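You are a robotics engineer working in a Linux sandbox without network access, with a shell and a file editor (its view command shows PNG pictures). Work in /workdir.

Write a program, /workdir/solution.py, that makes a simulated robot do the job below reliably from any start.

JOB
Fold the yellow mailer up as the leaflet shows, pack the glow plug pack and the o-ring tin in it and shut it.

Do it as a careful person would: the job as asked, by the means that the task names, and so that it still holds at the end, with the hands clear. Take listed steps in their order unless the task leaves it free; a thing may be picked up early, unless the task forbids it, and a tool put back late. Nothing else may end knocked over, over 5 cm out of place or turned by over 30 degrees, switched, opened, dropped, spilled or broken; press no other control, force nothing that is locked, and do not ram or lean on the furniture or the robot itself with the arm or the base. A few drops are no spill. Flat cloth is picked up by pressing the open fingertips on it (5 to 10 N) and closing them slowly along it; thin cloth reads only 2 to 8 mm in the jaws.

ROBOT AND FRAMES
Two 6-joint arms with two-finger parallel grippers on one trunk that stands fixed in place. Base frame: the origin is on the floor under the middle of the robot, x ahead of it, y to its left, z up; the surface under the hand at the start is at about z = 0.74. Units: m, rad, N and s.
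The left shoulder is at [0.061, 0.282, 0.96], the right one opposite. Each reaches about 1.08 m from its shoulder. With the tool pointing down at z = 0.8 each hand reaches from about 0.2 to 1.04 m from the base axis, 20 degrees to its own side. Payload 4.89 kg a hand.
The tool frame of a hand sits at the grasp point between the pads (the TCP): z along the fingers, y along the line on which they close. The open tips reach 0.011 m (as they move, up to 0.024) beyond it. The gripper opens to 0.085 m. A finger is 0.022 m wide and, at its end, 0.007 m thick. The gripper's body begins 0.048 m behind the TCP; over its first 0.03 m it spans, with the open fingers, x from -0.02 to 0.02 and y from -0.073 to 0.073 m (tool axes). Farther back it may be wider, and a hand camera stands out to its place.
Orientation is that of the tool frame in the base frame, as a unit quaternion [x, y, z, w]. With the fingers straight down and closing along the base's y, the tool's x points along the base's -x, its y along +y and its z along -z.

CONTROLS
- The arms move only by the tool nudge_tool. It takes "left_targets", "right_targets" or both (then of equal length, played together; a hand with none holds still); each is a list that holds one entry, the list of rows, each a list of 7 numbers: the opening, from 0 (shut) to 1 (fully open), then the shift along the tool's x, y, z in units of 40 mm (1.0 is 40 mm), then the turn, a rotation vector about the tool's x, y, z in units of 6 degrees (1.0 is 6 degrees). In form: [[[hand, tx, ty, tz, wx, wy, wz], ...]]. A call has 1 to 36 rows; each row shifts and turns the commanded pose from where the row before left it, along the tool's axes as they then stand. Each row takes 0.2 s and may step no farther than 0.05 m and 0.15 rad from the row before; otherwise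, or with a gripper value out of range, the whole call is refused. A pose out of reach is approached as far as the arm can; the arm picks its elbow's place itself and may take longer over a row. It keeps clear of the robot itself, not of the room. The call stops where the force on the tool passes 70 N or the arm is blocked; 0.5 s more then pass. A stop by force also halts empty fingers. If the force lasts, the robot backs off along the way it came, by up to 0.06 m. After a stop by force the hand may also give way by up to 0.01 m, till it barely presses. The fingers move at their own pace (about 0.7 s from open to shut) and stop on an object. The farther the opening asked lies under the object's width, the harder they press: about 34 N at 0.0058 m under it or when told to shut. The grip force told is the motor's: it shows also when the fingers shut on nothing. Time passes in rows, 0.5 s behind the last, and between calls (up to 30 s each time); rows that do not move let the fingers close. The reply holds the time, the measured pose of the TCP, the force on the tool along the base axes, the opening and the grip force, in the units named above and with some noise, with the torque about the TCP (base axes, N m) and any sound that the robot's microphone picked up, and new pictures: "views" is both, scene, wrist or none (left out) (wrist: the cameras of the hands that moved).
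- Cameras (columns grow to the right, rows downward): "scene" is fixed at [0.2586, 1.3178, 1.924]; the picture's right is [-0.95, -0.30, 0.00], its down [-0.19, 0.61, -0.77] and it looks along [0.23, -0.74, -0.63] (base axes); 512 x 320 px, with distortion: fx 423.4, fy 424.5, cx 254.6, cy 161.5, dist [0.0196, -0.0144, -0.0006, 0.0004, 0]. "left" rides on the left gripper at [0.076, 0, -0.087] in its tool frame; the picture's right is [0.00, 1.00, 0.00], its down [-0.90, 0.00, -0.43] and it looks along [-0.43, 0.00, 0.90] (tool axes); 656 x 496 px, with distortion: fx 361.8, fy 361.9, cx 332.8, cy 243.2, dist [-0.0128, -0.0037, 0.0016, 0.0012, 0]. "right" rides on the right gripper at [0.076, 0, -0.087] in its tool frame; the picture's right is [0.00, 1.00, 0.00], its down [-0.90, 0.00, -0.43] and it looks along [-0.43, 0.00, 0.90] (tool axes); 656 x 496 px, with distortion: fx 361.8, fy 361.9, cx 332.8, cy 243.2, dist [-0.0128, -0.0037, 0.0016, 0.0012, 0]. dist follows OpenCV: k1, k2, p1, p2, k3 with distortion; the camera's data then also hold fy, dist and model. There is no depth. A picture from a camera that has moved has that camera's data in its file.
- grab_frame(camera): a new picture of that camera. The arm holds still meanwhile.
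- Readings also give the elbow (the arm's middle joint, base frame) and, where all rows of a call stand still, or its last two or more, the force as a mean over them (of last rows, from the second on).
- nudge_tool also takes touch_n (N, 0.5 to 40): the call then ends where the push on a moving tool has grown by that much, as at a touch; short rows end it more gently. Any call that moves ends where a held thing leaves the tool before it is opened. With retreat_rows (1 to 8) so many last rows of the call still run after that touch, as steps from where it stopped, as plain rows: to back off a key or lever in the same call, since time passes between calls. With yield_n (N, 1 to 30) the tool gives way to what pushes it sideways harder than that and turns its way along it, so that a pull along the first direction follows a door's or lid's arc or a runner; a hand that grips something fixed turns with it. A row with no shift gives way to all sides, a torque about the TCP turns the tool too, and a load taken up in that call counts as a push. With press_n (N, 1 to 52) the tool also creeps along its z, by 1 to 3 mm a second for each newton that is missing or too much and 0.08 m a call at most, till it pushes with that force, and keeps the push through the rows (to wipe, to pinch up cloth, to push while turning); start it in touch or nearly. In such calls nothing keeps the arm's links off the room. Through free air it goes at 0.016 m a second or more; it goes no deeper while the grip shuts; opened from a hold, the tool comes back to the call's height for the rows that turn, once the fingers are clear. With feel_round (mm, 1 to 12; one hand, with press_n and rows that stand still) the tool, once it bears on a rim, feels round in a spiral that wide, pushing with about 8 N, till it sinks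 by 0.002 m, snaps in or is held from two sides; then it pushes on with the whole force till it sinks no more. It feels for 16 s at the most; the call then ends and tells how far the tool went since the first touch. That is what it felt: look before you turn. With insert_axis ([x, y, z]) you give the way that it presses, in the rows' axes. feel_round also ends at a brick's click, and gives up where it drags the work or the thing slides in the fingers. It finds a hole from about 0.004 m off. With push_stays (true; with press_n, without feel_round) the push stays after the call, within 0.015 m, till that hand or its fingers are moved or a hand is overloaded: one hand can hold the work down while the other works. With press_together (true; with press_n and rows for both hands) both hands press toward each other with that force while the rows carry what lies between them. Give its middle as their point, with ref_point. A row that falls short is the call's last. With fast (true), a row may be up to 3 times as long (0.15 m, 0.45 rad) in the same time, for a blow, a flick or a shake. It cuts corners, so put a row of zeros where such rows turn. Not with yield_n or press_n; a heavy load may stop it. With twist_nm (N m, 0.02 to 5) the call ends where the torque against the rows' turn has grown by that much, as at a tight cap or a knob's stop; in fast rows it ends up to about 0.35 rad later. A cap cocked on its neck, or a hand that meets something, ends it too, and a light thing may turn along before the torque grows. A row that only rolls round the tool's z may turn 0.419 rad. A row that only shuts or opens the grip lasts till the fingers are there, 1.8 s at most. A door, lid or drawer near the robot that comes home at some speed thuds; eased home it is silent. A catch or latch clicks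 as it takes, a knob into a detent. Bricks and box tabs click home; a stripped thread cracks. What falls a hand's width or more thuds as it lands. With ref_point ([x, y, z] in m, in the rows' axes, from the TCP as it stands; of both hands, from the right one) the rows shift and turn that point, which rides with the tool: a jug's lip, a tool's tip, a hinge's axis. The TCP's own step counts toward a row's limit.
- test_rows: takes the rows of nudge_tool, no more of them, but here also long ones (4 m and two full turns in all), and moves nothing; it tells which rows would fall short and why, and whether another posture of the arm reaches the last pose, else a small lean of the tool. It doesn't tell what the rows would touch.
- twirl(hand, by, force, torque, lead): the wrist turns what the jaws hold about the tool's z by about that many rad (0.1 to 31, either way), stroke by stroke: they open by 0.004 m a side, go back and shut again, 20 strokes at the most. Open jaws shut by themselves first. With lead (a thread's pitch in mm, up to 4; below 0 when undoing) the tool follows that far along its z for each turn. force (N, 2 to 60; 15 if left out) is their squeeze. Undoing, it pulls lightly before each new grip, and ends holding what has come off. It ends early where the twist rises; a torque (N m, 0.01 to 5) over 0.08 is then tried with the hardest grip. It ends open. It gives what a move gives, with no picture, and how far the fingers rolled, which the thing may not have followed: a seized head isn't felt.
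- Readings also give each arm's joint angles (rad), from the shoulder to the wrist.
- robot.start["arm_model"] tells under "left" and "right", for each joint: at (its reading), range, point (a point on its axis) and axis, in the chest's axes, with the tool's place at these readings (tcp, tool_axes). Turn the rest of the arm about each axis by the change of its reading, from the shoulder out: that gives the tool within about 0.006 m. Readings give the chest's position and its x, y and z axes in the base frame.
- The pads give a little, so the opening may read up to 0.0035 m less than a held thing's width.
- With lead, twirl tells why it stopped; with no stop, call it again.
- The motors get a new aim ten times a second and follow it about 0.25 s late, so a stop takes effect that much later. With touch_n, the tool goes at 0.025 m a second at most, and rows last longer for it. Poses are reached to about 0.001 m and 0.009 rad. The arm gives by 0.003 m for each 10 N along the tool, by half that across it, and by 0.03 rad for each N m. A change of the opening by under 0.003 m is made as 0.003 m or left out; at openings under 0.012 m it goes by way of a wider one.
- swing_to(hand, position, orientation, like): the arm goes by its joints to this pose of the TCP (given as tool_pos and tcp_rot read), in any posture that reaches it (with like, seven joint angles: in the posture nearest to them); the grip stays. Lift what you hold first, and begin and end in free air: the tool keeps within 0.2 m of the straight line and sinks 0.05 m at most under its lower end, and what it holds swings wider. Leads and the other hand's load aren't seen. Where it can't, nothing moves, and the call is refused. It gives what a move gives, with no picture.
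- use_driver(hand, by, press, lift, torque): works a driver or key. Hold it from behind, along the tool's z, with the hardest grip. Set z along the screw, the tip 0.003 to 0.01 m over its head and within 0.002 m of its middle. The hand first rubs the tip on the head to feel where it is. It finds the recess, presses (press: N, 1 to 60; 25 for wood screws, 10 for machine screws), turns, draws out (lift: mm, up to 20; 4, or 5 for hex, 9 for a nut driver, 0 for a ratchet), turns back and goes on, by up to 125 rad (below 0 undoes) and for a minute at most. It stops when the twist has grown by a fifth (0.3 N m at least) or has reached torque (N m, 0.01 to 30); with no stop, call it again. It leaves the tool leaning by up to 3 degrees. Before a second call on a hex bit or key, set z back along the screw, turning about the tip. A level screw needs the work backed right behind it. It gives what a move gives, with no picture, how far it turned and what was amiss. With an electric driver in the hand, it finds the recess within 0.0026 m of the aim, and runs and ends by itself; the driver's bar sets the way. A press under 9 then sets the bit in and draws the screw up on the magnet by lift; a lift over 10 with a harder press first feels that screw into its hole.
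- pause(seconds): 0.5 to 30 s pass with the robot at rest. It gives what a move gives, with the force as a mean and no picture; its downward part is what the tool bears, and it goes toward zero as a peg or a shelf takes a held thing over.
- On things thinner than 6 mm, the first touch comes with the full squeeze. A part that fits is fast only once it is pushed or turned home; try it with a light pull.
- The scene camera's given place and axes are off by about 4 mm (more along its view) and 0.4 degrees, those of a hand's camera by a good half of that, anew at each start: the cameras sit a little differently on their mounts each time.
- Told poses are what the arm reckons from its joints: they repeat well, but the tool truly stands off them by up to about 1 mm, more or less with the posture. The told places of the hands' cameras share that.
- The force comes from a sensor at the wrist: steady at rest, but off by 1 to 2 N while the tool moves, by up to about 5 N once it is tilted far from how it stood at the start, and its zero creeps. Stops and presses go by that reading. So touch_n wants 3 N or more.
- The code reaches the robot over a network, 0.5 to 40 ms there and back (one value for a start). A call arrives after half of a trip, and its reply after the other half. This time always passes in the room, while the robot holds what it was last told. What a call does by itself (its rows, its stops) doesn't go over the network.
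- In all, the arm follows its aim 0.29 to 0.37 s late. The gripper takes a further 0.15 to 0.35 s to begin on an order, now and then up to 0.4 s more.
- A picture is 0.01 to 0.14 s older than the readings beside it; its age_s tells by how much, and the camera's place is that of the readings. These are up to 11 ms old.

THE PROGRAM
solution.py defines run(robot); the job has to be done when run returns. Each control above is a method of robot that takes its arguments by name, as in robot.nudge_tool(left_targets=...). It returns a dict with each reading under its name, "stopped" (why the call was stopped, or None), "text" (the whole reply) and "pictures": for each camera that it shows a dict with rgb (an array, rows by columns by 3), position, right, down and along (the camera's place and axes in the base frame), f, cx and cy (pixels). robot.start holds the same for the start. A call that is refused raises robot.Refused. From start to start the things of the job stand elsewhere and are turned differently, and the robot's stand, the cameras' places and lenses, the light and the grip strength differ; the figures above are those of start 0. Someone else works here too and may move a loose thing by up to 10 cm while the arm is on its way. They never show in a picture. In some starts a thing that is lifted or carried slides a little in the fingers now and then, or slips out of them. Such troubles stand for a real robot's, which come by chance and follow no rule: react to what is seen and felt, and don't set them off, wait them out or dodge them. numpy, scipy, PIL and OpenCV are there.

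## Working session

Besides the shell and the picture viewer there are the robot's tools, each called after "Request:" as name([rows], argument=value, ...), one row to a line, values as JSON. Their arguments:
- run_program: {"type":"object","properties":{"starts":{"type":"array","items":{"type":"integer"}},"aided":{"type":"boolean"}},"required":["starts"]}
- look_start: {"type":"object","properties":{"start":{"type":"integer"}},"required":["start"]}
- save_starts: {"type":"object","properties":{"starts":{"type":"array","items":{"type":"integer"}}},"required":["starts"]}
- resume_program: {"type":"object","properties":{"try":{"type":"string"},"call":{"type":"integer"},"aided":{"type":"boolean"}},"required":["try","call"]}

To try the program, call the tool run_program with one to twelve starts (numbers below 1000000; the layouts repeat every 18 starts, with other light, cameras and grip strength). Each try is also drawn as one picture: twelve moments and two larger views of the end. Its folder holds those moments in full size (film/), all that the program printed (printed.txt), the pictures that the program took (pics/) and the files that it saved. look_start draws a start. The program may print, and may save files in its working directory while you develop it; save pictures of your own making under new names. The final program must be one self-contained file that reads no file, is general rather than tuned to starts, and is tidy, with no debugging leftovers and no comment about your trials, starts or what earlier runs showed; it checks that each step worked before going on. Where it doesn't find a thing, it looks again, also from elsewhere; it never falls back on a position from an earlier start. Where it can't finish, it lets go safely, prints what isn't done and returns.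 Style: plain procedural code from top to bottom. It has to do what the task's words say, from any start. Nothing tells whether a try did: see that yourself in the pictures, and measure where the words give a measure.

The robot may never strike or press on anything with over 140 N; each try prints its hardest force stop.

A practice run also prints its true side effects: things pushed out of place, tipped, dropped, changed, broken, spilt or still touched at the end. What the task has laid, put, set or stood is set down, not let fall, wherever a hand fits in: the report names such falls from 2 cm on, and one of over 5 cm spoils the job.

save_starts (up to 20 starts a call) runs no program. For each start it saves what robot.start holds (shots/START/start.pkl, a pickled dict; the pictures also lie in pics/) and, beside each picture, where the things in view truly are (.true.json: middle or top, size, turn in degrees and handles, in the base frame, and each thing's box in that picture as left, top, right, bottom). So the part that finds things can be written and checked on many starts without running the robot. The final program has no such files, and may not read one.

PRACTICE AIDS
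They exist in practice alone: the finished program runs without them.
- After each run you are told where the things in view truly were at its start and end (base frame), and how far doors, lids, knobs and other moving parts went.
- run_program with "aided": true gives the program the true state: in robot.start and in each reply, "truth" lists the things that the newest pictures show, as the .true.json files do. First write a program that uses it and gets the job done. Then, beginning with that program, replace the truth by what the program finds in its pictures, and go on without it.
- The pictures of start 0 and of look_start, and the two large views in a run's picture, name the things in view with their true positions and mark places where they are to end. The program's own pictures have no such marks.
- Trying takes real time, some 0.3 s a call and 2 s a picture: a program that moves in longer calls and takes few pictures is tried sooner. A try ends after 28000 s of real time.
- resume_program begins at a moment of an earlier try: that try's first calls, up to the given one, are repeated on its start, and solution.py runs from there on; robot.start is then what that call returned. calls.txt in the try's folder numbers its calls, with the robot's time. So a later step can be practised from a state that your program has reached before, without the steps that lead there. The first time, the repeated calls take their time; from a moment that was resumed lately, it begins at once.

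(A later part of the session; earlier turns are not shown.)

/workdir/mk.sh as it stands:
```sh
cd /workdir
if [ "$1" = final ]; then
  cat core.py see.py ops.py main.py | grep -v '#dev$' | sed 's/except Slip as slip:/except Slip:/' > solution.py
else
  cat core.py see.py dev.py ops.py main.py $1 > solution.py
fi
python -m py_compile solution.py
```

Request:
run_program(starts=[100,101,102,103,104,105])

```text
start 100: the program ran to its end; ended at 740 s after 368 calls; force stops 0; side effects: none; picture: runs/048_start100/film.png
truly, at the start (base frame, m): yellow mailer middle [0.808, -0.043, 0.741], turned -175.0 degrees; glow plug pack middle [0.744, 0.255, 0.748], turned -31.0 degrees; yellow mailer inside top [0.809, -0.047, 0.743], turned -175.0 degrees; o-ring tin middle [0.823, -0.404, 0.748], turned -94.0 degrees; yellow mailer right lid wing middle [0.73, -0.211, 0.741], turned to 0.0 degrees (shut 90.0, open 0.0); yellow mailer tuck flap middle [0.83, -0.278, 0.741], turned to -0.0 degrees (shut 90.0, open 0.0); yellow mailer lid middle [0.823, -0.202, 0.741], turned to -0.0 degrees (shut 90.0, open 0.0); yellow mailer right back ear middle [0.714, -0.131, 0.741], turned to 0.0 degrees (shut 90.0, open 0.0); yellow mailer right front ear middle [0.699, 0.027, 0.741], turned to -0.0 degrees (shut 90.0, open 0.0); yellow mailer back wall middle [0.816, -0.123, 0.741], turned to -0.0 degrees (shut 90.0, open 0.0); yellow mailer right inner wall middle [0.631, -0.059, 0.741], turned to -0.0 degrees (shut 90.0, open 0.0); yellow mailer front wall middle [0.801, 0.038, 0.741], turned to 0.0 degrees (shut 90.0, open 0.0); yellow mailer right wall top middle [0.663, -0.056, 0.741], turned to -0.0 degrees (shut 90.0, open 0.0); yellow mailer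 right outer wall middle [0.696, -0.053, 0.741], turned to -0.0 degrees (shut 90.0, open 0.0); yellow mailer left lid wing middle [0.916, -0.194, 0.741], turned to 0.0 degrees (shut 90.0, open 0.0)
truly, at the end (base frame, m): yellow mailer left wall top middle [0.671, 0.081, 0.8], turned to 91.9 degrees (shut 90.0, open 0.0); yellow mailer right wall top middle [0.675, -0.079, 0.8], turned to 93.6 degrees (shut 90.0, open 0.0); yellow mailer left outer wall middle [0.671, 0.084, 0.771], turned to 89.5 degrees (shut 90.0, open 0.0); yellow mailer left lid wing middle [0.672, 0.073, 0.777], turned to 88.9 degrees (shut 90.0, open 0.0); yellow mailer right outer wall middle [0.675, -0.083, 0.771], turned to 89.5 degrees (shut 90.0, open 0.0); yellow mailer right lid wing middle [0.676, -0.072, 0.777], turned to 88.9 degrees (shut 90.0, open 0.0); yellow mailer left inner wall middle [0.671, 0.077, 0.772], turned to 87.4 degrees (shut 90.0, open 0.0); yellow mailer right inner wall middle [0.675, -0.076, 0.771], turned to 85.7 degrees (shut 90.0, open 0.0); yellow mailer lid middle [0.674, 0.001, 0.799], turned to 91.1 degrees (shut 90.0, open 0.0); yellow mailer front wall middle [0.621, -0.001, 0.771], turned to 89.4 degrees (shut 90.0, open 0.0); yellow mailer tuck flap middle [0.624, 0.0, 0.771], turned to 88.5 degrees (shut 90.0, open 0.0); yellow mailer back wall middle [0.724, 0.002, 0.771], turned to 91.0 degrees (shut 90.0, open 0.0)
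truly, parts that move: yellow mailer right lid wing turns from 90 (shut) to 0 (open) degrees: 0 at the start, 0 to 147.5 on the way, 88.9 at the end; yellow mailer tuck flap turns from 90 (shut) to 0 (open) degrees: -0 at the start, -0 to 117.2 on the way, 88.5 at the end; yellow mailer lid turns from 90 (shut) to 0 (open) degrees: -0 at the start, -4.9 to 91.1 on the way, 91.1 at the end; yellow mailer right back ear turns from 90 (shut) to 0 (open) degrees: 0 at the start, -1.4 to 140.3 on the way, 89.5 at the end; yellow mailer right front ear turns from 90 (shut) to 0 (open) degrees: -0 at the start, -8.1 to 144.7 on the way, 89.4 at the end; yellow mailer back wall turns from 90 (shut) to 0 (open) degrees: -0 at the start, -0.2 to 135 on the way, 91 at the end; yellow mailer right inner wall turns from 90 (shut) to 0 (open) degrees: -0 at the start, -0 to 103.9 on the way, 85.7 at the end; yellow mailer front wall turns from 90 (shut) to 0 (open) degrees: 0 at the start, -2.8 to 138.7 on the way, 89.4 at the end
The mailer is folded, packed and shut.

start 101: the program ran to its end; ended at 667 s after 340 calls; force stops 0; side effects: none; picture: runs/048_start101/film.png
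truly, at the start (base frame, m): yellow mailer middle [0.614, 0.056, 0.741], turned -108.0 degrees; glow plug pack middle [0.672, 0.321, 0.748], turned 4.0 degrees; yellow mailer inside top [0.618, 0.055, 0.743], turned -108.0 degrees; o-ring tin middle [0.578, -0.255, 0.748], turned 176.0 degrees; yellow mailer left front ear middle [0.569, 0.178, 0.741], turned to -0.0 degrees (shut 90.0, open 0.0); yellow mailer left wall top middle [0.658, 0.196, 0.741], turned to -0.0 degrees (shut 90.0, open 0.0); yellow mailer left outer wall middle [0.648, 0.164, 0.741], turned to -0.0 degrees (shut 90.0, open 0.0); yellow mailer left inner wall middle [0.668, 0.226, 0.741], turned to -0.0 degrees (shut 90.0, open 0.0); yellow mailer front wall middle [0.537, 0.081, 0.741], turned to 0.0 degrees (shut 90.0, open 0.0); yellow mailer left back ear middle [0.721, 0.13, 0.741], turned to 0.0 degrees (shut 90.0, open 0.0); yellow mailer back wall middle [0.692, 0.032, 0.741], turned to -0.0 degrees (shut 90.0, open 0.0); yellow mailer right front ear middle [0.507, -0.017, 0.741], turned to -0.0 degrees (shut 90.0, open 0.0); yellow mailer left lid wing middle [0.796, 0.097, 0.741], turned to 0.0 degrees (shut 90.0, open 0.0); yellow mailer right outer wall middle [0.58, -0.051, 0.741], turned to -0.0 degrees (shut 90.0, open 0.0); yellow mailer right inner wall middle [0.56, -0.113, 0.741], turned to -0.0 degrees (shut 90.0, open 0.0); yellow mailer lid middle [0.767, 0.008, 0.741], turned to -0.0 degrees (shut 90.0, open 0.0)
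truly, at the end (base frame, m): yellow mailer left wall top middle [0.604, 0.084, 0.8], turned to 92.9 degrees (shut 90.0, open 0.0); yellow mailer right wall top middle [0.616, -0.076, 0.8], turned to 93.5 degrees (shut 90.0, open 0.0); yellow mailer left lid wing middle [0.606, 0.076, 0.778], turned to 88.9 degrees (shut 90.0, open 0.0); yellow mailer left outer wall middle [0.604, 0.087, 0.771], turned to 89.5 degrees (shut 90.0, open 0.0); yellow mailer right lid wing middle [0.616, -0.068, 0.778], turned to 88.9 degrees (shut 90.0, open 0.0); yellow mailer right outer wall middle [0.616, -0.079, 0.771], turned to 89.5 degrees (shut 90.0, open 0.0); yellow mailer left inner wall middle [0.605, 0.08, 0.771], turned to 86.4 degrees (shut 90.0, open 0.0); yellow mailer right inner wall middle [0.616, -0.072, 0.771], turned to 85.8 degrees (shut 90.0, open 0.0); yellow mailer lid middle [0.611, 0.004, 0.799], turned to 90.2 degrees (shut 90.0, open 0.0); yellow mailer tuck flap middle [0.562, 0.001, 0.772], turned to 89.4 degrees (shut 90.0, open 0.0); yellow mailer front wall middle [0.559, 0.0, 0.771], turned to 89.3 degrees (shut 90.0, open 0.0); yellow mailer back wall middle [0.661, 0.008, 0.771], turned to 91.0 degrees (shut 90.0, open 0.0)
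truly, parts that move: yellow mailer left front ear turns from 90 (shut) to 0 (open) degrees: -0 at the start, -2.4 to 146.1 on the way, 89.4 at the end; yellow mailer left wall top turns from 90 (shut) to 0 (open) degrees: -0 at the start, -0 to 94.8 on the way, 92.9 at the end; yellow mailer left outer wall turns from 90 (shut) to 0 (open) degrees: -0 at the start, -0 to 90.3 on the way, 89.5 at the end; yellow mailer left inner wall turns from 90 (shut) to 0 (open) degrees: -0 at the start, -0 to 111.6 on the way, 86.4 at the end; yellow mailer front wall turns from 90 (shut) to 0 (open) degrees: 0 at the start, -2.5 to 135.6 on the way, 89.3 at the end; yellow mailer left back ear turns from 90 (shut) to 0 (open) degrees: 0 at the start, -2 to 139 on the way, 89.5 at the end; yellow mailer back wall turns from 90 (shut) to 0 (open) degrees: -0 at the start, -0.1 to 135.4 on the way, 91 at the end; yellow mailer right front ear turns from 90 (shut) to 0 (open) degrees: -0 at the start, -2.4 to 145.6 on the way, 89.4 at the end
The mailer is folded, packed and shut.

start 102: the program ran to its end; ended at 711 s after 358 calls; force stops 0; side effects: none; picture: runs/048_start102/film.png
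truly, at the start (base frame, m): yellow mailer middle [0.615, 0.136, 0.741], turned -170.0 degrees; glow plug pack middle [0.583, 0.387, 0.748], turned -159.0 degrees; yellow mailer inside top [0.616, 0.132, 0.743], turned -170.0 degrees; o-ring tin middle [0.73, -0.175, 0.748], turned -130.0 degrees; yellow mailer right lid wing middle [0.552, -0.039, 0.741], turned to 0.0 degrees (shut 90.0, open 0.0); yellow mailer tuck flap middle [0.657, -0.096, 0.741], turned to -0.0 degrees (shut 90.0, open 0.0); yellow mailer lid middle [0.644, -0.022, 0.741], turned to -0.0 degrees (shut 90.0, open 0.0); yellow mailer right back ear middle [0.528, 0.039, 0.741], turned to 0.0 degrees (shut 90.0, open 0.0); yellow mailer back wall middle [0.629, 0.056, 0.741], turned to -0.0 degrees (shut 90.0, open 0.0); yellow mailer front wall middle [0.6, 0.215, 0.741], turned to 0.0 degrees (shut 90.0, open 0.0); yellow mailer left lid wing middle [0.736, -0.005, 0.741], turned to 0.0 degrees (shut 90.0, open 0.0); yellow mailer left front ear middle [0.701, 0.233, 0.741], turned to -0.0 degrees (shut 90.0, open 0.0); yellow mailer right front ear middle [0.5, 0.196, 0.741], turned to -0.0 degrees (shut 90.0, open 0.0); yellow mailer right wall top middle [0.471, 0.11, 0.741], turned to -0.0 degrees (shut 90.0, open 0.0); yellow mailer right outer wall middle [0.504, 0.116, 0.741], turned to -0.0 degrees (shut 90.0, open 0.0); yellow mailer right inner wall middle [0.44, 0.104, 0.741], turned to -0.0 degrees (shut 90.0, open 0.0)
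truly, at the end (base frame, m): yellow mailer left wall top middle [0.566, 0.084, 0.801], turned to 87.4 degrees (shut 90.0, open 0.0); yellow mailer right wall top middle [0.561, -0.076, 0.8], turned to 93.6 degrees (shut 90.0, open 0.0); yellow mailer left outer wall middle [0.566, 0.088, 0.771], turned to 89.5 degrees (shut 90.0, open 0.0); yellow mailer left lid wing middle [0.567, 0.076, 0.777], turned to 89.0 degrees (shut 90.0, open 0.0); yellow mailer left inner wall middle [0.566, 0.08, 0.772], turned to 91.9 degrees (shut 90.0, open 0.0); yellow mailer right outer wall middle [0.56, -0.079, 0.771], turned to 89.5 degrees (shut 90.0, open 0.0); yellow mailer right lid wing middle [0.562, -0.068, 0.777], turned to 89.0 degrees (shut 90.0, open 0.0); yellow mailer right inner wall middle [0.561, -0.072, 0.771], turned to 85.6 degrees (shut 90.0, open 0.0); yellow mailer lid middle [0.564, 0.004, 0.798], turned to 91.5 degrees (shut 90.0, open 0.0); yellow mailer front wall middle [0.511, 0.006, 0.771], turned to 89.3 degrees (shut 90.0, open 0.0); yellow mailer tuck flap middle [0.514, 0.006, 0.77], turned to 88.0 degrees (shut 90.0, open 0.0); yellow mailer back wall middle [0.614, 0.002, 0.771], turned to 91.1 degrees (shut 90.0, open 0.0)
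truly, parts that move: yellow mailer right lid wing turns from 90 (shut) to 0 (open) degrees: 0 at the start, -0.3 to 148.6 on the way, 89 at the end; yellow mailer tuck flap turns from 90 (shut) to 0 (open) degrees: -0 at the start, -0 to 117.1 on the way, 88 at the end; yellow mailer lid turns from 90 (shut) to 0 (open) degrees: -0 at the start, -6.5 to 91.5 on the way, 91.5 at the end; yellow mailer right back ear turns from 90 (shut) to 0 (open) degrees: 0 at the start, -2.9 to 141.7 on the way, 89.5 at the end; yellow mailer back wall turns from 90 (shut) to 0 (open) degrees: -0 at the start, -0.2 to 136 on the way, 91.1 at the end; yellow mailer front wall turns from 90 (shut) to 0 (open) degrees: 0 at the start, -2.6 to 138.8 on the way, 89.3 at the end; yellow mailer left lid wing turns from 90 (shut) to 0 (open) degrees: 0 at the start, -2.6 to 150.4 on the way, 89 at the end; yellow mailer left front ear turns from 90 (shut) to 0 (open) degrees: -0 at the start, -8.3 to 146.5 on the way, 89.4 at the end
The mailer is folded, packed and shut.

start 103: the program ran to its end; ended at 728 s after 414 calls; force stops 0; side effects: none; picture: runs/048_start103/film.png
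truly, at the start (base frame, m): yellow mailer middle [0.689, 0.016, 0.741], turned 78.0 degrees; glow plug pack middle [0.737, 0.244, 0.748], turned 162.0 degrees; yellow mailer inside top [0.685, 0.017, 0.743], turned 78.0 degrees; o-ring tin middle [0.652, -0.337, 0.748], turned 94.0 degrees; yellow mailer left inner wall middle [0.653, -0.158, 0.741], turned to -0.0 degrees (shut 90.0, open 0.0); yellow mailer left wall top middle [0.66, -0.127, 0.741], turned to -0.0 degrees (shut 90.0, open 0.0); yellow mailer left outer wall middle [0.666, -0.095, 0.741], turned to -0.0 degrees (shut 90.0, open 0.0); yellow mailer left back ear middle [0.59, -0.068, 0.741], turned to 0.0 degrees (shut 90.0, open 0.0); yellow mailer left front ear middle [0.746, -0.1, 0.741], turned to -0.0 degrees (shut 90.0, open 0.0); yellow mailer left lid wing middle [0.513, -0.043, 0.741], turned to 0.0 degrees (shut 90.0, open 0.0); yellow mailer right inner wall middle [0.724, 0.19, 0.741], turned to -0.0 degrees (shut 90.0, open 0.0); yellow mailer right wall top middle [0.718, 0.159, 0.741], turned to -0.0 degrees (shut 90.0, open 0.0); yellow mailer back wall middle [0.609, 0.032, 0.741], turned to -0.0 degrees (shut 90.0, open 0.0); yellow mailer right back ear middle [0.631, 0.132, 0.741], turned to 0.0 degrees (shut 90.0, open 0.0); yellow mailer right outer wall middle [0.711, 0.127, 0.741], turned to -0.0 degrees (shut 90.0, open 0.0); yellow mailer lid middle [0.532, 0.048, 0.741], turned to -0.0 degrees (shut 90.0, open 0.0)
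truly, at the end (base frame, m): yellow mailer middle [0.53, 0.007, 0.741], turned -93.0 degrees; glow plug pack middle [0.735, 0.379, 0.748], turned 162.0 degrees; yellow mailer inside top [0.534, 0.006, 0.743], turned -93.0 degrees; o-ring tin middle [0.652, -0.337, 0.748], turned 94.0 degrees; yellow mailer left lid wing middle [0.608, 0.096, 0.848], turned to 0.1 degrees (shut 90.0, open 0.0); yellow mailer right lid wing middle [0.599, -0.09, 0.848], turned to -0.9 degrees (shut 90.0, open 0.0); yellow mailer left inner wall middle [0.539, 0.18, 0.763], turned to -1.2 degrees (shut 90.0, open 0.0); yellow mailer left front ear middle [0.5, 0.096, 0.773], turned to 69.5 degrees (shut 90.0, open 0.0); yellow mailer right front ear middle [0.492, -0.074, 0.773], turned to 83.1 degrees (shut 90.0, open 0.0); yellow mailer tuck flap middle [0.619, 0.002, 0.922], turned to 1.1 degrees (shut 90.0, open 0.0); yellow mailer left wall top middle [0.538, 0.152, 0.748], turned to 23.7 degrees (shut 90.0, open 0.0); yellow mailer right inner wall middle [0.521, -0.171, 0.742], turned to -0.0 degrees (shut 90.0, open 0.0); yellow mailer right wall top middle [0.523, -0.139, 0.742], turned to 0.0 degrees (shut 90.0, open 0.0); yellow mailer left back ear middle [0.57, 0.089, 0.773], turned to 78.4 degrees (shut 90.0, open 0.0); yellow mailer right back ear middle [0.561, -0.078, 0.773], turned to 83.0 degrees (shut 90.0, open 0.0); yellow mailer left outer wall middle [0.536, 0.119, 0.744], turned to 4.9 degrees (shut 90.0, open 0.0)
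truly, parts that move: yellow mailer left inner wall turns from 90 (shut) to 0 (open) degrees: -0 at the start, -4 to 5.4 on the way, -1.2 at the end; yellow mailer left wall top turns from 90 (shut) to 0 (open) degrees: -0 at the start, -0 to 33.1 on the way, 23.7 at the end; yellow mailer left outer wall turns from 90 (shut) to 0 (open) degrees: -0 at the start, -0 to 11.5 on the way, 4.9 at the end; yellow mailer left back ear turns from 90 (shut) to 0 (open) degrees: 0 at the start, -3.7 to 136.3 on the way, 78.4 at the end; yellow mailer left front ear turns from 90 (shut) to 0 (open) degrees: -0 at the start, -11.8 to 147.9 on the way, 69.5 at the end; yellow mailer left lid wing turns from 90 (shut) to 0 (open) degrees: 0 at the start, 0 to 0.1 on the way, 0.1 at the end; yellow mailer right inner wall turns from 90 (shut) to 0 (open) degrees: -0 at the start, -0 to -0 on the way, -0 at the end; yellow mailer right wall top turns from 90 (shut) to 0 (open) degrees: -0 at the start, -0 to -0 on the way, 0 at the end
Stopped: a side wall did not stay folded. Not done: folding the mailer up, packing the glow plug pack, packing the o-ring tin, shutting the mailer.

start 104: the program ran to its end; ended at 706 s after 360 calls; force stops 0; side effects: none; picture: runs/048_start104/film.png
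truly, at the start (base frame, m): yellow mailer middle [0.748, 0.013, 0.741], turned 119.0 degrees; glow plug pack middle [0.623, 0.302, 0.748], turned -10.0 degrees; yellow mailer inside top [0.745, 0.011, 0.743], turned 119.0 degrees; o-ring tin middle [0.782, -0.321, 0.748], turned -117.0 degrees; yellow mailer right inner wall middle [0.661, 0.167, 0.741], turned to -0.0 degrees (shut 90.0, open 0.0); yellow mailer right wall top middle [0.676, 0.14, 0.741], turned to -0.0 degrees (shut 90.0, open 0.0); yellow mailer right outer wall middle [0.693, 0.111, 0.741], turned to -0.0 degrees (shut 90.0, open 0.0); yellow mailer right back ear middle [0.628, 0.063, 0.741], turned to 0.0 degrees (shut 90.0, open 0.0); yellow mailer right front ear middle [0.767, 0.141, 0.741], turned to -0.0 degrees (shut 90.0, open 0.0); yellow mailer left lid wing middle [0.654, -0.148, 0.741], turned to 0.0 degrees (shut 90.0, open 0.0); yellow mailer right lid wing middle [0.562, 0.015, 0.741], turned to 0.0 degrees (shut 90.0, open 0.0); yellow mailer left back ear middle [0.729, -0.116, 0.741], turned to 0.0 degrees (shut 90.0, open 0.0); yellow mailer tuck flap middle [0.542, -0.103, 0.741], turned to -0.0 degrees (shut 90.0, open 0.0); yellow mailer lid middle [0.608, -0.066, 0.741], turned to -0.0 degrees (shut 90.0, open 0.0); yellow mailer back wall middle [0.677, -0.027, 0.741], turned to -0.0 degrees (shut 90.0, open 0.0); yellow mailer front wall middle [0.818, 0.052, 0.741], turned to 0.0 degrees (shut 90.0, open 0.0)
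truly, at the end (base frame, m): yellow mailer left wall top middle [0.611, 0.086, 0.801], turned to 89.0 degrees (shut 90.0, open 0.0); yellow mailer right wall top middle [0.614, -0.074, 0.8], turned to 93.4 degrees (shut 90.0, open 0.0); yellow mailer left outer wall middle [0.611, 0.09, 0.771], turned to 89.5 degrees (shut 90.0, open 0.0); yellow mailer left lid wing middle [0.612, 0.079, 0.777], turned to 88.9 degrees (shut 90.0, open 0.0); yellow mailer right outer wall middle [0.614, -0.077, 0.771], turned to 89.5 degrees (shut 90.0, open 0.0); yellow mailer right lid wing middle [0.615, -0.066, 0.777], turned to 88.9 degrees (shut 90.0, open 0.0); yellow mailer left inner wall middle [0.611, 0.083, 0.772], turned to 90.3 degrees (shut 90.0, open 0.0); yellow mailer right inner wall middle [0.614, -0.07, 0.771], turned to 85.9 degrees (shut 90.0, open 0.0); yellow mailer lid middle [0.613, 0.006, 0.799], turned to 90.9 degrees (shut 90.0, open 0.0); yellow mailer front wall middle [0.561, 0.005, 0.771], turned to 89.3 degrees (shut 90.0, open 0.0); yellow mailer tuck flap middle [0.564, 0.005, 0.771], turned to 88.6 degrees (shut 90.0, open 0.0); yellow mailer back wall middle [0.664, 0.007, 0.771], turned to 91.1 degrees (shut 90.0, open 0.0)
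truly, parts that move: yellow mailer right inner wall turns from 90 (shut) to 0 (open) degrees: -0 at the start, -0 to 109.3 on the way, 85.9 at the end; yellow mailer right wall top turns from 90 (shut) to 0 (open) degrees: -0 at the start, -0 to 99.1 on the way, 93.4 at the end; yellow mailer right outer wall turns from 90 (shut) to 0 (open) degrees: -0 at the start, -0 to 90.4 on the way, 89.5 at the end; yellow mailer right back ear turns from 90 (shut) to 0 (open) degrees: 0 at the start, -0.2 to 139.6 on the way, 89.5 at the end; yellow mailer right front ear turns from 90 (shut) to 0 (open) degrees: -0 at the start, -3.6 to 146 on the way, 89.4 at the end; yellow mailer left lid wing turns from 90 (shut) to 0 (open) degrees: 0 at the start, 0 to 147.6 on the way, 88.9 at the end; yellow mailer right lid wing turns from 90 (shut) to 0 (open) degrees: 0 at the start, 0 to 150 on the way, 88.9 at the end; yellow mailer left back ear turns from 90 (shut) to 0 (open) degrees: 0 at the start, -0.2 to 137.6 on the way, 89.4 at the end
The mailer is folded, packed and shut.

start 105: the program ran to its end; ended at 704 s after 348 calls; force stops 0; side effects: none; picture: runs/048_start105/film.png
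truly, at the start (base frame, m): yellow mailer middle [0.759, 0.137, 0.741], turned 86.0 degrees; glow plug pack middle [0.665, 0.439, 0.748], turned 56.0 degrees; yellow mailer inside top [0.755, 0.137, 0.743], turned 86.0 degrees; o-ring tin middle [0.697, -0.168, 0.748], turned 117.0 degrees; yellow mailer left lid wing middle [0.593, 0.055, 0.741], turned to 0.0 degrees (shut 90.0, open 0.0); yellow mailer left back ear middle [0.673, 0.04, 0.741], turned to 0.0 degrees (shut 90.0, open 0.0); yellow mailer left inner wall middle [0.747, -0.041, 0.741], turned to -0.0 degrees (shut 90.0, open 0.0); yellow mailer right lid wing middle [0.606, 0.241, 0.741], turned to 0.0 degrees (shut 90.0, open 0.0); yellow mailer left wall top middle [0.749, -0.009, 0.741], turned to -0.0 degrees (shut 90.0, open 0.0); yellow mailer left outer wall middle [0.751, 0.024, 0.741], turned to -0.0 degrees (shut 90.0, open 0.0); yellow mailer right back ear middle [0.687, 0.245, 0.741], turned to 0.0 degrees (shut 90.0, open 0.0); yellow mailer lid middle [0.599, 0.148, 0.741], turned to -0.0 degrees (shut 90.0, open 0.0); yellow mailer tuck flap middle [0.524, 0.153, 0.741], turned to -0.0 degrees (shut 90.0, open 0.0); yellow mailer back wall middle [0.678, 0.142, 0.741], turned to -0.0 degrees (shut 90.0, open 0.0); yellow mailer right inner wall middle [0.772, 0.314, 0.741], turned to -0.0 degrees (shut 90.0, open 0.0); yellow mailer right wall top middle [0.77, 0.282, 0.741], turned to -0.0 degrees (shut 90.0, open 0.0)
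truly, at the end (base frame, m): yellow mailer left wall top middle [0.559, 0.082, 0.8], turned to 92.4 degrees (shut 90.0, open 0.0); yellow mailer right wall top middle [0.565, -0.078, 0.8], turned to 93.2 degrees (shut 90.0, open 0.0); yellow mailer left outer wall middle [0.559, 0.085, 0.771], turned to 89.5 degrees (shut 90.0, open 0.0); yellow mailer left lid wing middle [0.561, 0.074, 0.777], turned to 88.9 degrees (shut 90.0, open 0.0); yellow mailer right outer wall middle [0.565, -0.082, 0.771], turned to 89.5 degrees (shut 90.0, open 0.0); yellow mailer right lid wing middle [0.566, -0.071, 0.777], turned to 88.9 degrees (shut 90.0, open 0.0); yellow mailer left inner wall middle [0.559, 0.078, 0.772], turned to 86.9 degrees (shut 90.0, open 0.0); yellow mailer right inner wall middle [0.565, -0.075, 0.771], turned to 86.1 degrees (shut 90.0, open 0.0); yellow mailer lid middle [0.563, 0.002, 0.799], turned to 91.2 degrees (shut 90.0, open 0.0); yellow mailer front wall middle [0.51, 0.0, 0.771], turned to 89.3 degrees (shut 90.0, open 0.0); yellow mailer tuck flap middle [0.513, 0.0, 0.771], turned to 88.4 degrees (shut 90.0, open 0.0); yellow mailer back wall middle [0.613, 0.004, 0.771], turned to 91.1 degrees (shut 90.0, open 0.0)
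truly, parts that move: yellow mailer left lid wing turns from 90 (shut) to 0 (open) degrees: 0 at the start, 0 to 149.5 on the way, 88.9 at the end; yellow mailer left back ear turns from 90 (shut) to 0 (open) degrees: 0 at the start, -3.6 to 138.3 on the way, 89.5 at the end; yellow mailer left inner wall turns from 90 (shut) to 0 (open) degrees: -0 at the start, -0 to 108 on the way, 86.9 at the end; yellow mailer right lid wing turns from 90 (shut) to 0 (open) degrees: 0 at the start, 0 to 149.8 on the way, 88.9 at the end; yellow mailer left wall top turns from 90 (shut) to 0 (open) degrees: -0 at the start, -0 to 93.7 on the way, 92.4 at the end; yellow mailer left outer wall turns from 90 (shut) to 0 (open) degrees: -0 at the start, -0 to 90.4 on the way, 89.5 at the end; yellow mailer right back ear turns from 90 (shut) to 0 (open) degrees: 0 at the start, -3.6 to 142.9 on the way, 89.5 at the end; yellow mailer lid turns from 90 (shut) to 0 (open) degrees: -0 at the start, -6.7 to 91.2 on the way, 91.2 at the end
The mailer is folded, packed and shut.
```

View /workdir/runs/048_start103/film.png

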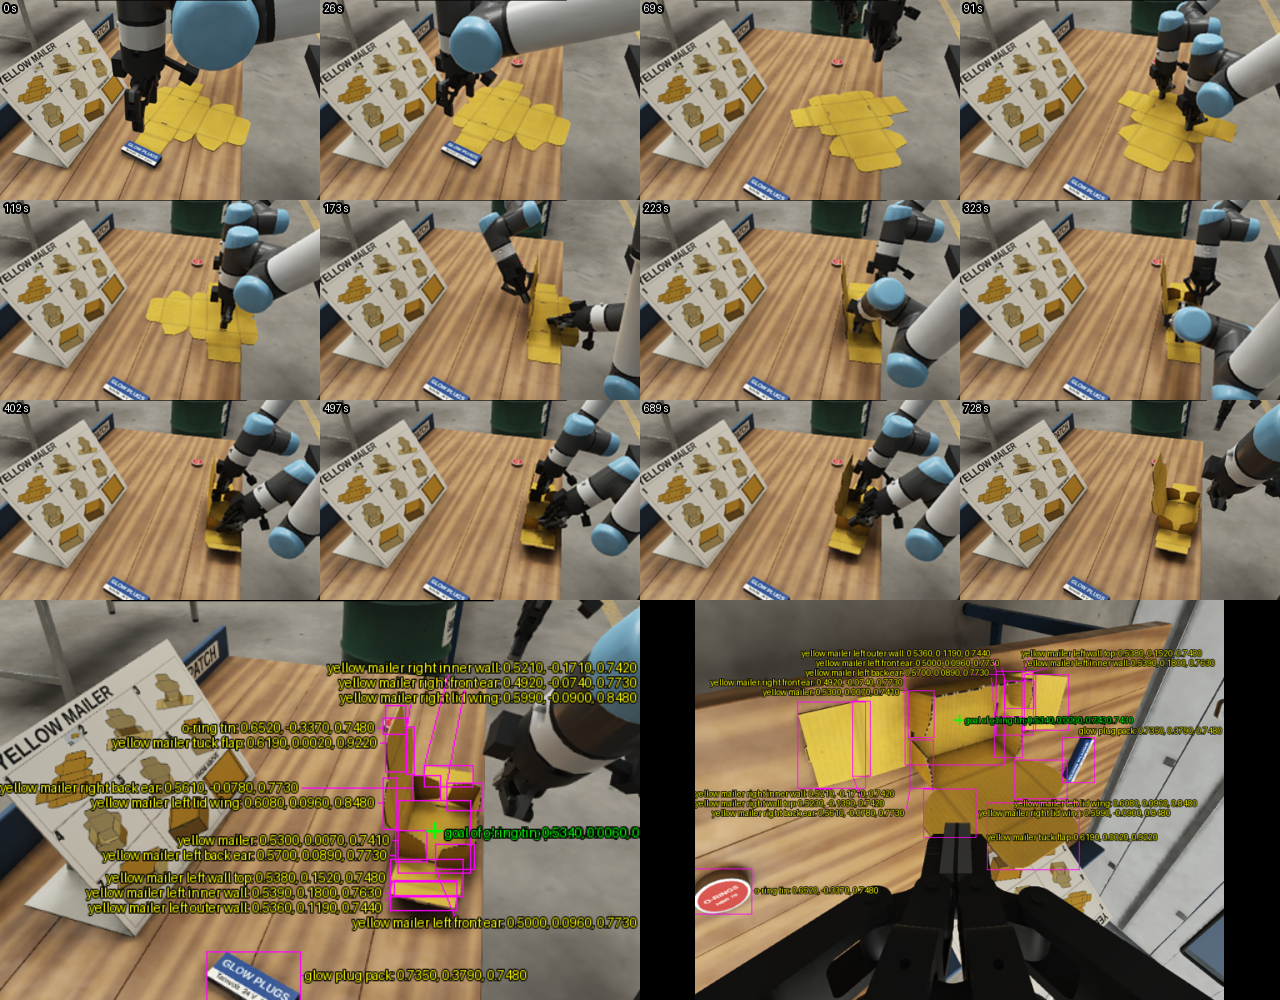

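```bash
cd /workdir && ls runs/048_start103; sed -n '150,420p' runs/048_start103/calls.txt | cut -c1-200
```

```text
calls.txt
film
film.png
pics
printed.txt
solution.py
150 279.8 s nudge_tool
151 285.6 s nudge_tool
152 291.6 s pause
153 294.1 s nudge_tool
154 295.5 s nudge_tool
155 297.3 s nudge_tool
156 298.6 s nudge_tool
157 302.2 s nudge_tool
158 302.2 s grab_frame
159 302.3 s grab_frame
160 306.7 s nudge_tool
161 310.0 s nudge_tool
162 312.1 s nudge_tool
163 313.4 s nudge_tool
164 314.2 s nudge_tool
165 317.0 s nudge_tool
166 323.1 s nudge_tool
167 329.1 s pause
168 331.5 s nudge_tool
169 333.0 s nudge_tool
170 335.0 s nudge_tool
171 340.8 s nudge_tool
172 346.9 s pause
173 349.3 s nudge_tool
174 350.7 s nudge_tool
175 352.6 s nudge_tool
176 353.8 s nudge_tool
177 357.5 s nudge_tool
178 357.5 s grab_frame
179 357.5 s grab_frame
180 360.4 s nudge_tool
181 364.1 s nudge_tool
182 365.5 s nudge_tool
183 366.7 s nudge_tool
184 368.4 s nudge_tool
185 369.6 s nudge_tool
186 372.0 s nudge_tool
187 373.7 s nudge_tool
188 375.3 s nudge_tool
189 377.0 s nudge_tool
190 381.4 s nudge_tool
191 384.8 s nudge_tool
192 386.9 s nudge_tool
193 390.3 s nudge_tool
194 392.1 s nudge_tool
195 394.0 s nudge_tool
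196 395.0 s nudge_tool
197 396.1 s nudge_tool
198 397.1 s nudge_tool
199 398.1 s nudge_tool
200 399.9 s nudge_tool
201 401.0 s nudge_tool
202 402.0 s nudge_tool
203 403.1 s nudge_tool
204 404.1 s nudge_tool
205 405.6 s pause
206 408.1 s nudge_tool
207 410.9 s nudge_tool
208 412.7 s nudge_tool
209 413.8 s nudge_tool
210 414.8 s nudge_tool
211 415.9 s nudge_tool
212 416.9 s nudge_tool
213 417.9 s nudge_tool
214 419.0 s nudge_tool
215 420.0 s nudge_tool
216 421.1 s nudge_tool
217 422.1 s nudge_tool
218 423.6 s pause
219 426.1 s nudge_tool
220 428.7 s nudge_tool
221 430.5 s nudge_tool
222 431.6 s nudge_tool
223 432.6 s nudge_tool
224 433.6 s nudge_tool
225 434.7 s nudge_tool
226 435.7 s nudge_tool
227 436.8 s nudge_tool
228 437.8 s nudge_tool
229 438.8 s nudge_tool
230 439.9 s nudge_tool
231 441.4 s pause
232 443.8 s nudge_tool
233 444.7 s nudge_tool
234 446.5 s nudge_tool
235 447.7 s nudge_tool
236 448.6 s nudge_tool
237 450.4 s nudge_tool
238 451.6 s nudge_tool
239 453.7 s nudge_tool
240 453.7 s grab_frame
241 453.7 s grab_frame
242 455.4 s nudge_tool
243 455.4 s grab_frame
244 455.4 s grab_frame
245 459.5 s nudge_tool
246 463.1 s nudge_tool
247 465.3 s nudge_tool
248 466.6 s nudge_tool
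249 468.2 s nudge_tool
250 469.4 s nudge_tool
251 471.9 s nudge_tool
252 473.5 s nudge_tool
253 475.2 s nudge_tool
254 476.8 s nudge_tool
255 481.2 s nudge_tool
256 484.7 s nudge_tool
257 486.7 s nudge_tool
258 490.1 s nudge_tool
259 492.6 s nudge_tool
260 494.4 s nudge_tool
261 495.7 s nudge_tool
262 496.9 s nudge_tool
263 498.1 s nudge_tool
264 499.4 s nudge_tool
265 500.9 s pause
266 503.5 s nudge_tool
267 505.7 s nudge_tool
268 506.6 s nudge_tool
269 508.4 s nudge_tool
270 509.6 s nudge_tool
271 510.9 s nudge_tool
272 512.1 s nudge_tool
273 513.4 s nudge_tool
274 514.6 s nudge_tool
275 515.8 s nudge_tool
276 517.1 s nudge_tool
277 518.3 s nudge_tool
278 519.5 s nudge_tool
279 521.1 s pause
280 523.5 s nudge_tool
281 526.1 s nudge_tool
282 528.0 s nudge_tool
283 529.2 s nudge_tool
284 530.4 s nudge_tool
285 531.7 s nudge_tool
286 532.9 s nudge_tool
287 534.8 s nudge_tool
288 536.0 s nudge_tool
289 537.2 s nudge_tool
290 538.5 s nudge_tool
291 539.7 s nudge_tool
292 541.2 s pause
293 543.7 s nudge_tool
294 544.5 s nudge_tool
295 546.4 s nudge_tool
296 547.6 s nudge_tool
297 548.4 s nudge_tool
298 550.7 s nudge_tool
299 551.9 s nudge_tool
300 553.9 s nudge_tool
301 554.0 s grab_frame
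302 554.0 s grab_frame
303 555.6 s nudge_tool
304 555.6 s grab_frame
305 555.7 s grab_frame
306 559.9 s nudge_tool
307 563.5 s nudge_tool
308 565.0 s nudge_tool
309 566.2 s nudge_tool
310 567.9 s nudge_tool
311 569.1 s nudge_tool
312 571.5 s nudge_tool
313 573.2 s nudge_tool
314 574.8 s nudge_tool
315 576.5 s nudge_tool
316 580.9 s nudge_tool
317 584.3 s nudge_tool
318 586.4 s nudge_tool
319 589.8 s nudge_tool
320 591.6 s nudge_tool
321 593.5 s nudge_tool
322 594.5 s nudge_tool
323 595.6 s nudge_tool
324 596.6 s nudge_tool
325 598.1 s pause
326 600.8 s nudge_tool
327 601.6 s nudge_tool
328 603.7 s nudge_tool
329 605.5 s nudge_tool
330 606.6 s nudge_tool
331 607.6 s nudge_tool
332 608.6 s nudge_tool
333 609.7 s nudge_tool
334 610.7 s nudge_tool
335 611.8 s nudge_tool
336 612.8 s nudge_tool
337 613.8 s nudge_tool
338 614.9 s nudge_tool
339 616.4 s pause
340 618.8 s nudge_tool
341 621.5 s nudge_tool
342 623.3 s nudge_tool
343 624.3 s nudge_tool
344 625.4 s nudge_tool
345 626.4 s nudge_tool
346 627.4 s nudge_tool
347 628.5 s nudge_tool
348 629.5 s nudge_tool
349 630.5 s nudge_tool
350 631.6 s nudge_tool
351 632.6 s nudge_tool
352 634.1 s pause
353 636.6 s nudge_tool
354 637.4 s nudge_tool
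355 639.2 s nudge_tool
356 640.5 s nudge_tool
357 641.3 s nudge_tool
358 643.4 s nudge_tool
359 644.6 s nudge_tool
360 646.7 s nudge_tool
361 646.8 s grab_frame
362 646.8 s grab_frame
363 648.4 s nudge_tool
364 648.4 s grab_frame
365 648.5 s grab_frame
366 652.6 s nudge_tool
367 656.2 s nudge_tool
368 657.6 s nudge_tool
369 658.9 s nudge_tool
370 660.5 s nudge_tool
371 661.8 s nudge_tool
372 664.0 s nudge_tool
373 668.2 s nudge_tool
374 670.7 s nudge_tool
375 674.5 s nudge_tool
376 677.0 s nudge_tool
377 678.8 s nudge_tool
378 679.8 s nudge_tool
379 681.1 s nudge_tool
380 682.3 s nudge_tool
381 683.8 s pause
382 686.5 s nudge_tool
383 688.8 s nudge_tool
384 689.6 s nudge_tool
385 691.4 s nudge_tool
386 692.5 s nudge_tool
387 693.7 s nudge_tool
388 694.9 s nudge_tool
389 696.5 s pause
390 698.3 s nudge_tool
391 700.1 s nudge_tool
392 701.9 s nudge_tool
393 703.8 s nudge_tool
394 704.8 s nudge_tool
395 706.0 s nudge_tool
396 707.3 s nudge_tool
397 708.5 s nudge_tool
398 709.8 s nudge_tool
399 711.0 s nudge_tool
400 712.2 s nudge_tool
401 713.8 s pause
402 716.2 s nudge_tool
403 717.0 s nudge_tool
404 719.3 s nudge_tool
405 720.7 s nudge_tool
406 721.5 s nudge_tool
407 723.3 s nudge_tool
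408 724.6 s nudge_tool
409 726.7 s nudge_tool
410 726.7 s grab_frame
411 726.8 s grab_frame
412 728.4 s nudge_tool
413 728.4 s grab_frame
414 728.4 s grab_frame
```

```bash
cd /workdir && sh mk.sh && cat dev.py && cat tr.py && cat tr2.py
```

```text
# ---- development aids
np.set_printoptions(suppress=True, precision=1)
NAMES = {'front wall': 'front', 'back wall': 'back', 'lid': 'lid', 'tuck flap': 'flap'}
for sd, n in ((-1, 'left'), (1, 'right')):
    NAMES.update({f'{n} front ear': ('front ear', sd), f'{n} back ear': ('back ear', sd), f'{n} lid wing': ('wing', sd),
                  f'{n} outer wall': ('wall', sd), f'{n} wall top': ('top', sd), f'{n} inner wall': ('inner', sd)})


def note(st):
    S['calls'] = S.get('calls', 0) + 1
    if st.get('truth'):
        S['T'] = {t['name'].replace('yellow mailer ', ''): t for t in st['truth']}
        S['ALL'] = {**S.get('ALL', {}), **S['T']}
    if 'left_tool_pos' in st and 'origin' in S:
        import json, sys
        f, names = sys._getframe(1), []
        while f and f.f_code.co_name != 'run':
            if f.f_code.co_name not in ('call', 'play', 'move', 'go', '<lambda>', 'fold', '<listcomp>'): names.append(f'{f.f_code.co_name}:{f.f_lineno}')
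            f = f.f_back
        T = S.get('T', {}); m = T.get('yellow mailer')
        row = dict(n=S['calls'], at=names, t=st['clock'], ang={short(k): T[n]['now'] for n, k in NAMES.items() if n in T},
                   box=m and [1000 * m['centre'][0], 1000 * m['centre'][1], m['yaw'], m['tilt']],
                   items={n: [*T[n]['centre'], T[n]['yaw'], T[n]['tilt']] for n in ITEMS if n in T})
        for h in HANDS:
            w = to_way(1000 * np.array(st[h + '_tool_pos']), Rotation.from_quat(st[h + '_tcp_rot']).as_matrix(), S['gap'][h])
            row[h] = dict(w=list(w), F=list(S['axes'].T @ st[h + '_contact_force']), width=1000 * st[h + '_width'], q=list(st[h + '_joint angles']))
        with open('trace.jsonl', 'a') as f: print(json.dumps(row), file=f)
    if st.get('stopped') and 'as was asked' not in st['stopped'] and ('left the tool' not in st['stopped'] or S['carrying']): say('stopped:', st['stopped'][:90])
    if st.get('heard'): say('heard', st['heard'])


def say(*a):
    with open('log.txt', 'a') as f: print(f"[{S.get('calls', 0)}]", *a, file=f)


def short(k):
    return k if isinstance(k, str) else 'lr'[k[1] > 0] + ''.join(w[0] for w in k[0].split()) + k[0][1] * (k[0][0] == 'w')


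def show(tag, *hs):
    T = S.get('T', {})
    say(tag, *[f"{h[0]}:{np.round(where(h)[:3]).astype(int)} F{force(h)} w{width(h):.1f}" for h in hs],
        *[f"{short(k)}={T[n]['now']:.0f}" for n, k in NAMES.items() if n in T and 1.5 < abs(T[n]['now']) and abs(T[n]['now'] - 90) > 3])


def keep(tag, shots):
    import pickle
    S['kept'] = S.get('kept', 0) + 1
    small = [dict(hand=s['hand'], pic={**s['pic'], 'rgb': cv2.imencode('.png', s['pic']['rgb'])[1]}) for s in shots]
    pickle.dump(dict(tag=tag, shots=small, truth=S.get('ALL', {}), est=S['est'], call=S['calls']), open(f"k{S['kept']:02d}_{tag.replace(' ', '_')}.pkl", 'wb'))


def compare(tag, parts=()):
    A, e = S.get('ALL', {}), S['est']
    m = A.get('yellow mailer')
    true = {k: A[n]['now'] for n, k in NAMES.items() if n in A}
    say(f"{tag} {e['x']:.0f} {e['y']:.0f} {e['yaw']:.0f}", *[f"{short(k)}={e[k]:.0f}/{true.get(k, -1):.0f}" for k in parts],
        np.array([e['x'] - 1000 * m['centre'][0], e['y'] - 1000 * m['centre'][1], wrap(e['yaw'] - m['yaw']), e['z'] - 740]) if m else '')
# tr.py RUN first last [hands] [q]
import sys,json,glob,numpy as np
r=sorted(glob.glob(f'/workdir/runs/*{sys.argv[1]}'))[-1] if '_' in sys.argv[1] else sorted(glob.glob(f'/workdir/runs/{int(sys.argv[1]):03d}_*'))[0]
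a,b=int(sys.argv[2]),int(sys.argv[3]); hs=sys.argv[4] if len(sys.argv)>4 else 'lr'; last={}; lb=None
for l in open(r+'/trace.jsonl'):
    d=json.loads(l)
    if not a<=d['n']<=b or (d['at'] and d['at'][0].startswith('take')): continue
    o=[str(d['n']),d['at'][0] if d['at'] else '']
    for h in ('left','right'):
        if h[0] in hs:
            x=d[h]; o.append(h[0]+'['+' '.join(f'{v:.0f}' for v in x['w'][:3])+'] F['+' '.join(f'{v:.0f}' for v in x['F'])+f"] w{x['width']:.0f}")
            if 'q' in hs: o.append('q'+' '.join(f'{v:.2f}' for i,v in enumerate(x['q']) if i!=2))
    if d['box'] and d['box']!=lb: o.append('box '+' '.join(f'{v:.0f}' for v in d['box'])); lb=d['box']
    if 'i' in hs: o.append(str({k[:4]:[round(1000*c) for c in v[:3]]+v[3:] for k,v in d['items'].items()}))
    for k,v in d['ang'].items():
        if abs(v-last.get(k,0))>1.9: o.append(f'{k}={v:.0f}'); last[k]=v
    print(*o)
import json,sys,glob
r=sorted(glob.glob(f'/workdir/runs/{int(sys.argv[1]):03d}_*'))[0]; h,o=('left','right') if sys.argv[2]=='l' else ('right','left'); k=h[0]
for l in open(r+'/trace.jsonl'):
    d=json.loads(l); x=d[h]
    if len(sys.argv)>3 and not int(sys.argv[3])<=d['n']<=int(sys.argv[4]): continue
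    print(d['n'],*[round(v,1) for v in x['w'][:3]],'F',*[round(v) for v in x['F']],'w',round(x['width'],1),'|',round(d[o]['F'][2]),'|',d['ang'].get(k+'wa'),d['ang'].get(k+'t'),d['ang'].get(k+'i'),d['box'] and d['box'][2])
```

Request:
run_program(starts=[103], aided=true)

```text
start 103: the program ran to its end; ended at 805 s after 439 calls; force stops 0; side effects: none; picture: runs/049_start103/film.png
truly, at the start (base frame, m): yellow mailer middle [0.689, 0.016, 0.741], turned 78.0 degrees; glow plug pack middle [0.737, 0.244, 0.748], turned 162.0 degrees; yellow mailer inside top [0.685, 0.017, 0.743], turned 78.0 degrees; o-ring tin middle [0.652, -0.337, 0.748], turned 94.0 degrees; yellow mailer left inner wall middle [0.653, -0.158, 0.741], turned to -0.0 degrees (shut 90.0, open 0.0); yellow mailer left wall top middle [0.66, -0.127, 0.741], turned to -0.0 degrees (shut 90.0, open 0.0); yellow mailer left outer wall middle [0.666, -0.095, 0.741], turned to -0.0 degrees (shut 90.0, open 0.0); yellow mailer left back ear middle [0.59, -0.068, 0.741], turned to 0.0 degrees (shut 90.0, open 0.0); yellow mailer left front ear middle [0.746, -0.1, 0.741], turned to -0.0 degrees (shut 90.0, open 0.0); yellow mailer left lid wing middle [0.513, -0.043, 0.741], turned to 0.0 degrees (shut 90.0, open 0.0); yellow mailer right inner wall middle [0.724, 0.19, 0.741], turned to -0.0 degrees (shut 90.0, open 0.0); yellow mailer right wall top middle [0.718, 0.159, 0.741], turned to -0.0 degrees (shut 90.0, open 0.0); yellow mailer back wall middle [0.609, 0.032, 0.741], turned to -0.0 degrees (shut 90.0, open 0.0); yellow mailer right back ear middle [0.631, 0.132, 0.741], turned to 0.0 degrees (shut 90.0, open 0.0); yellow mailer right outer wall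 middle [0.711, 0.127, 0.741], turned to -0.0 degrees (shut 90.0, open 0.0); yellow mailer lid middle [0.532, 0.048, 0.741], turned to -0.0 degrees (shut 90.0, open 0.0)
truly, at the end (base frame, m): yellow mailer middle [0.525, 0.003, 0.741], turned -88.0 degrees; glow plug pack middle [0.735, 0.379, 0.748], turned 163.0 degrees; yellow mailer inside top [0.529, 0.003, 0.743], turned -88.0 degrees; o-ring tin middle [0.652, -0.337, 0.748], turned 94.0 degrees; yellow mailer left lid wing middle [0.597, 0.099, 0.848], turned to 0.1 degrees (shut 90.0, open 0.0); yellow mailer right lid wing middle [0.602, -0.088, 0.848], turned to 0.1 degrees (shut 90.0, open 0.0); yellow mailer left inner wall middle [0.52, 0.174, 0.767], turned to 0.0 degrees (shut 90.0, open 0.0); yellow mailer left front ear middle [0.488, 0.084, 0.773], turned to 86.1 degrees (shut 90.0, open 0.0); yellow mailer right front ear middle [0.493, -0.08, 0.773], turned to 85.0 degrees (shut 90.0, open 0.0); yellow mailer left wall top middle [0.521, 0.148, 0.748], turned to 31.6 degrees (shut 90.0, open 0.0); yellow mailer tuck flap middle [0.615, 0.006, 0.922], turned to 1.1 degrees (shut 90.0, open 0.0); yellow mailer right inner wall middle [0.529, -0.175, 0.743], turned to -0.0 degrees (shut 90.0, open 0.0); yellow mailer right wall top middle [0.528, -0.143, 0.742], turned to -0.0 degrees (shut 90.0, open 0.0); yellow mailer left back ear middle [0.56, 0.095, 0.773], turned to 60.9 degrees (shut 90.0, open 0.0); yellow mailer right back ear middle [0.562, -0.079, 0.774], turned to 82.3 degrees (shut 90.0, open 0.0); yellow mailer left outer wall middle [0.522, 0.116, 0.744], turned to 4.7 degrees (shut 90.0, open 0.0)
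truly, parts that move: yellow mailer left inner wall turns from 90 (shut) to 0 (open) degrees: -0 at the start, -4.2 to 5.1 on the way, 0 at the end; yellow mailer left wall top turns from 90 (shut) to 0 (open) degrees: -0 at the start, -0 to 33.2 on the way, 31.6 at the end; yellow mailer left outer wall turns from 90 (shut) to 0 (open) degrees: -0 at the start, -0 to 11 on the way, 4.7 at the end; yellow mailer left back ear turns from 90 (shut) to 0 (open) degrees: 0 at the start, -1.8 to 136.6 on the way, 60.9 at the end; yellow mailer left front ear turns from 90 (shut) to 0 (open) degrees: -0 at the start, -9.7 to 148.6 on the way, 86.1 at the end; yellow mailer left lid wing turns from 90 (shut) to 0 (open) degrees: 0 at the start, 0 to 0.1 on the way, 0.1 at the end; yellow mailer right inner wall turns from 90 (shut) to 0 (open) degrees: -0 at the start, -0 to -0 on the way, -0 at the end; yellow mailer right wall top turns from 90 (shut) to 0 (open) degrees: -0 at the start, -0 to -0 on the way, -0 at the end
Stopped: a side wall did not stay folded. Not done: folding the mailer up, packing the glow plug pack, packing the o-ring tin, shutting the mailer.
```

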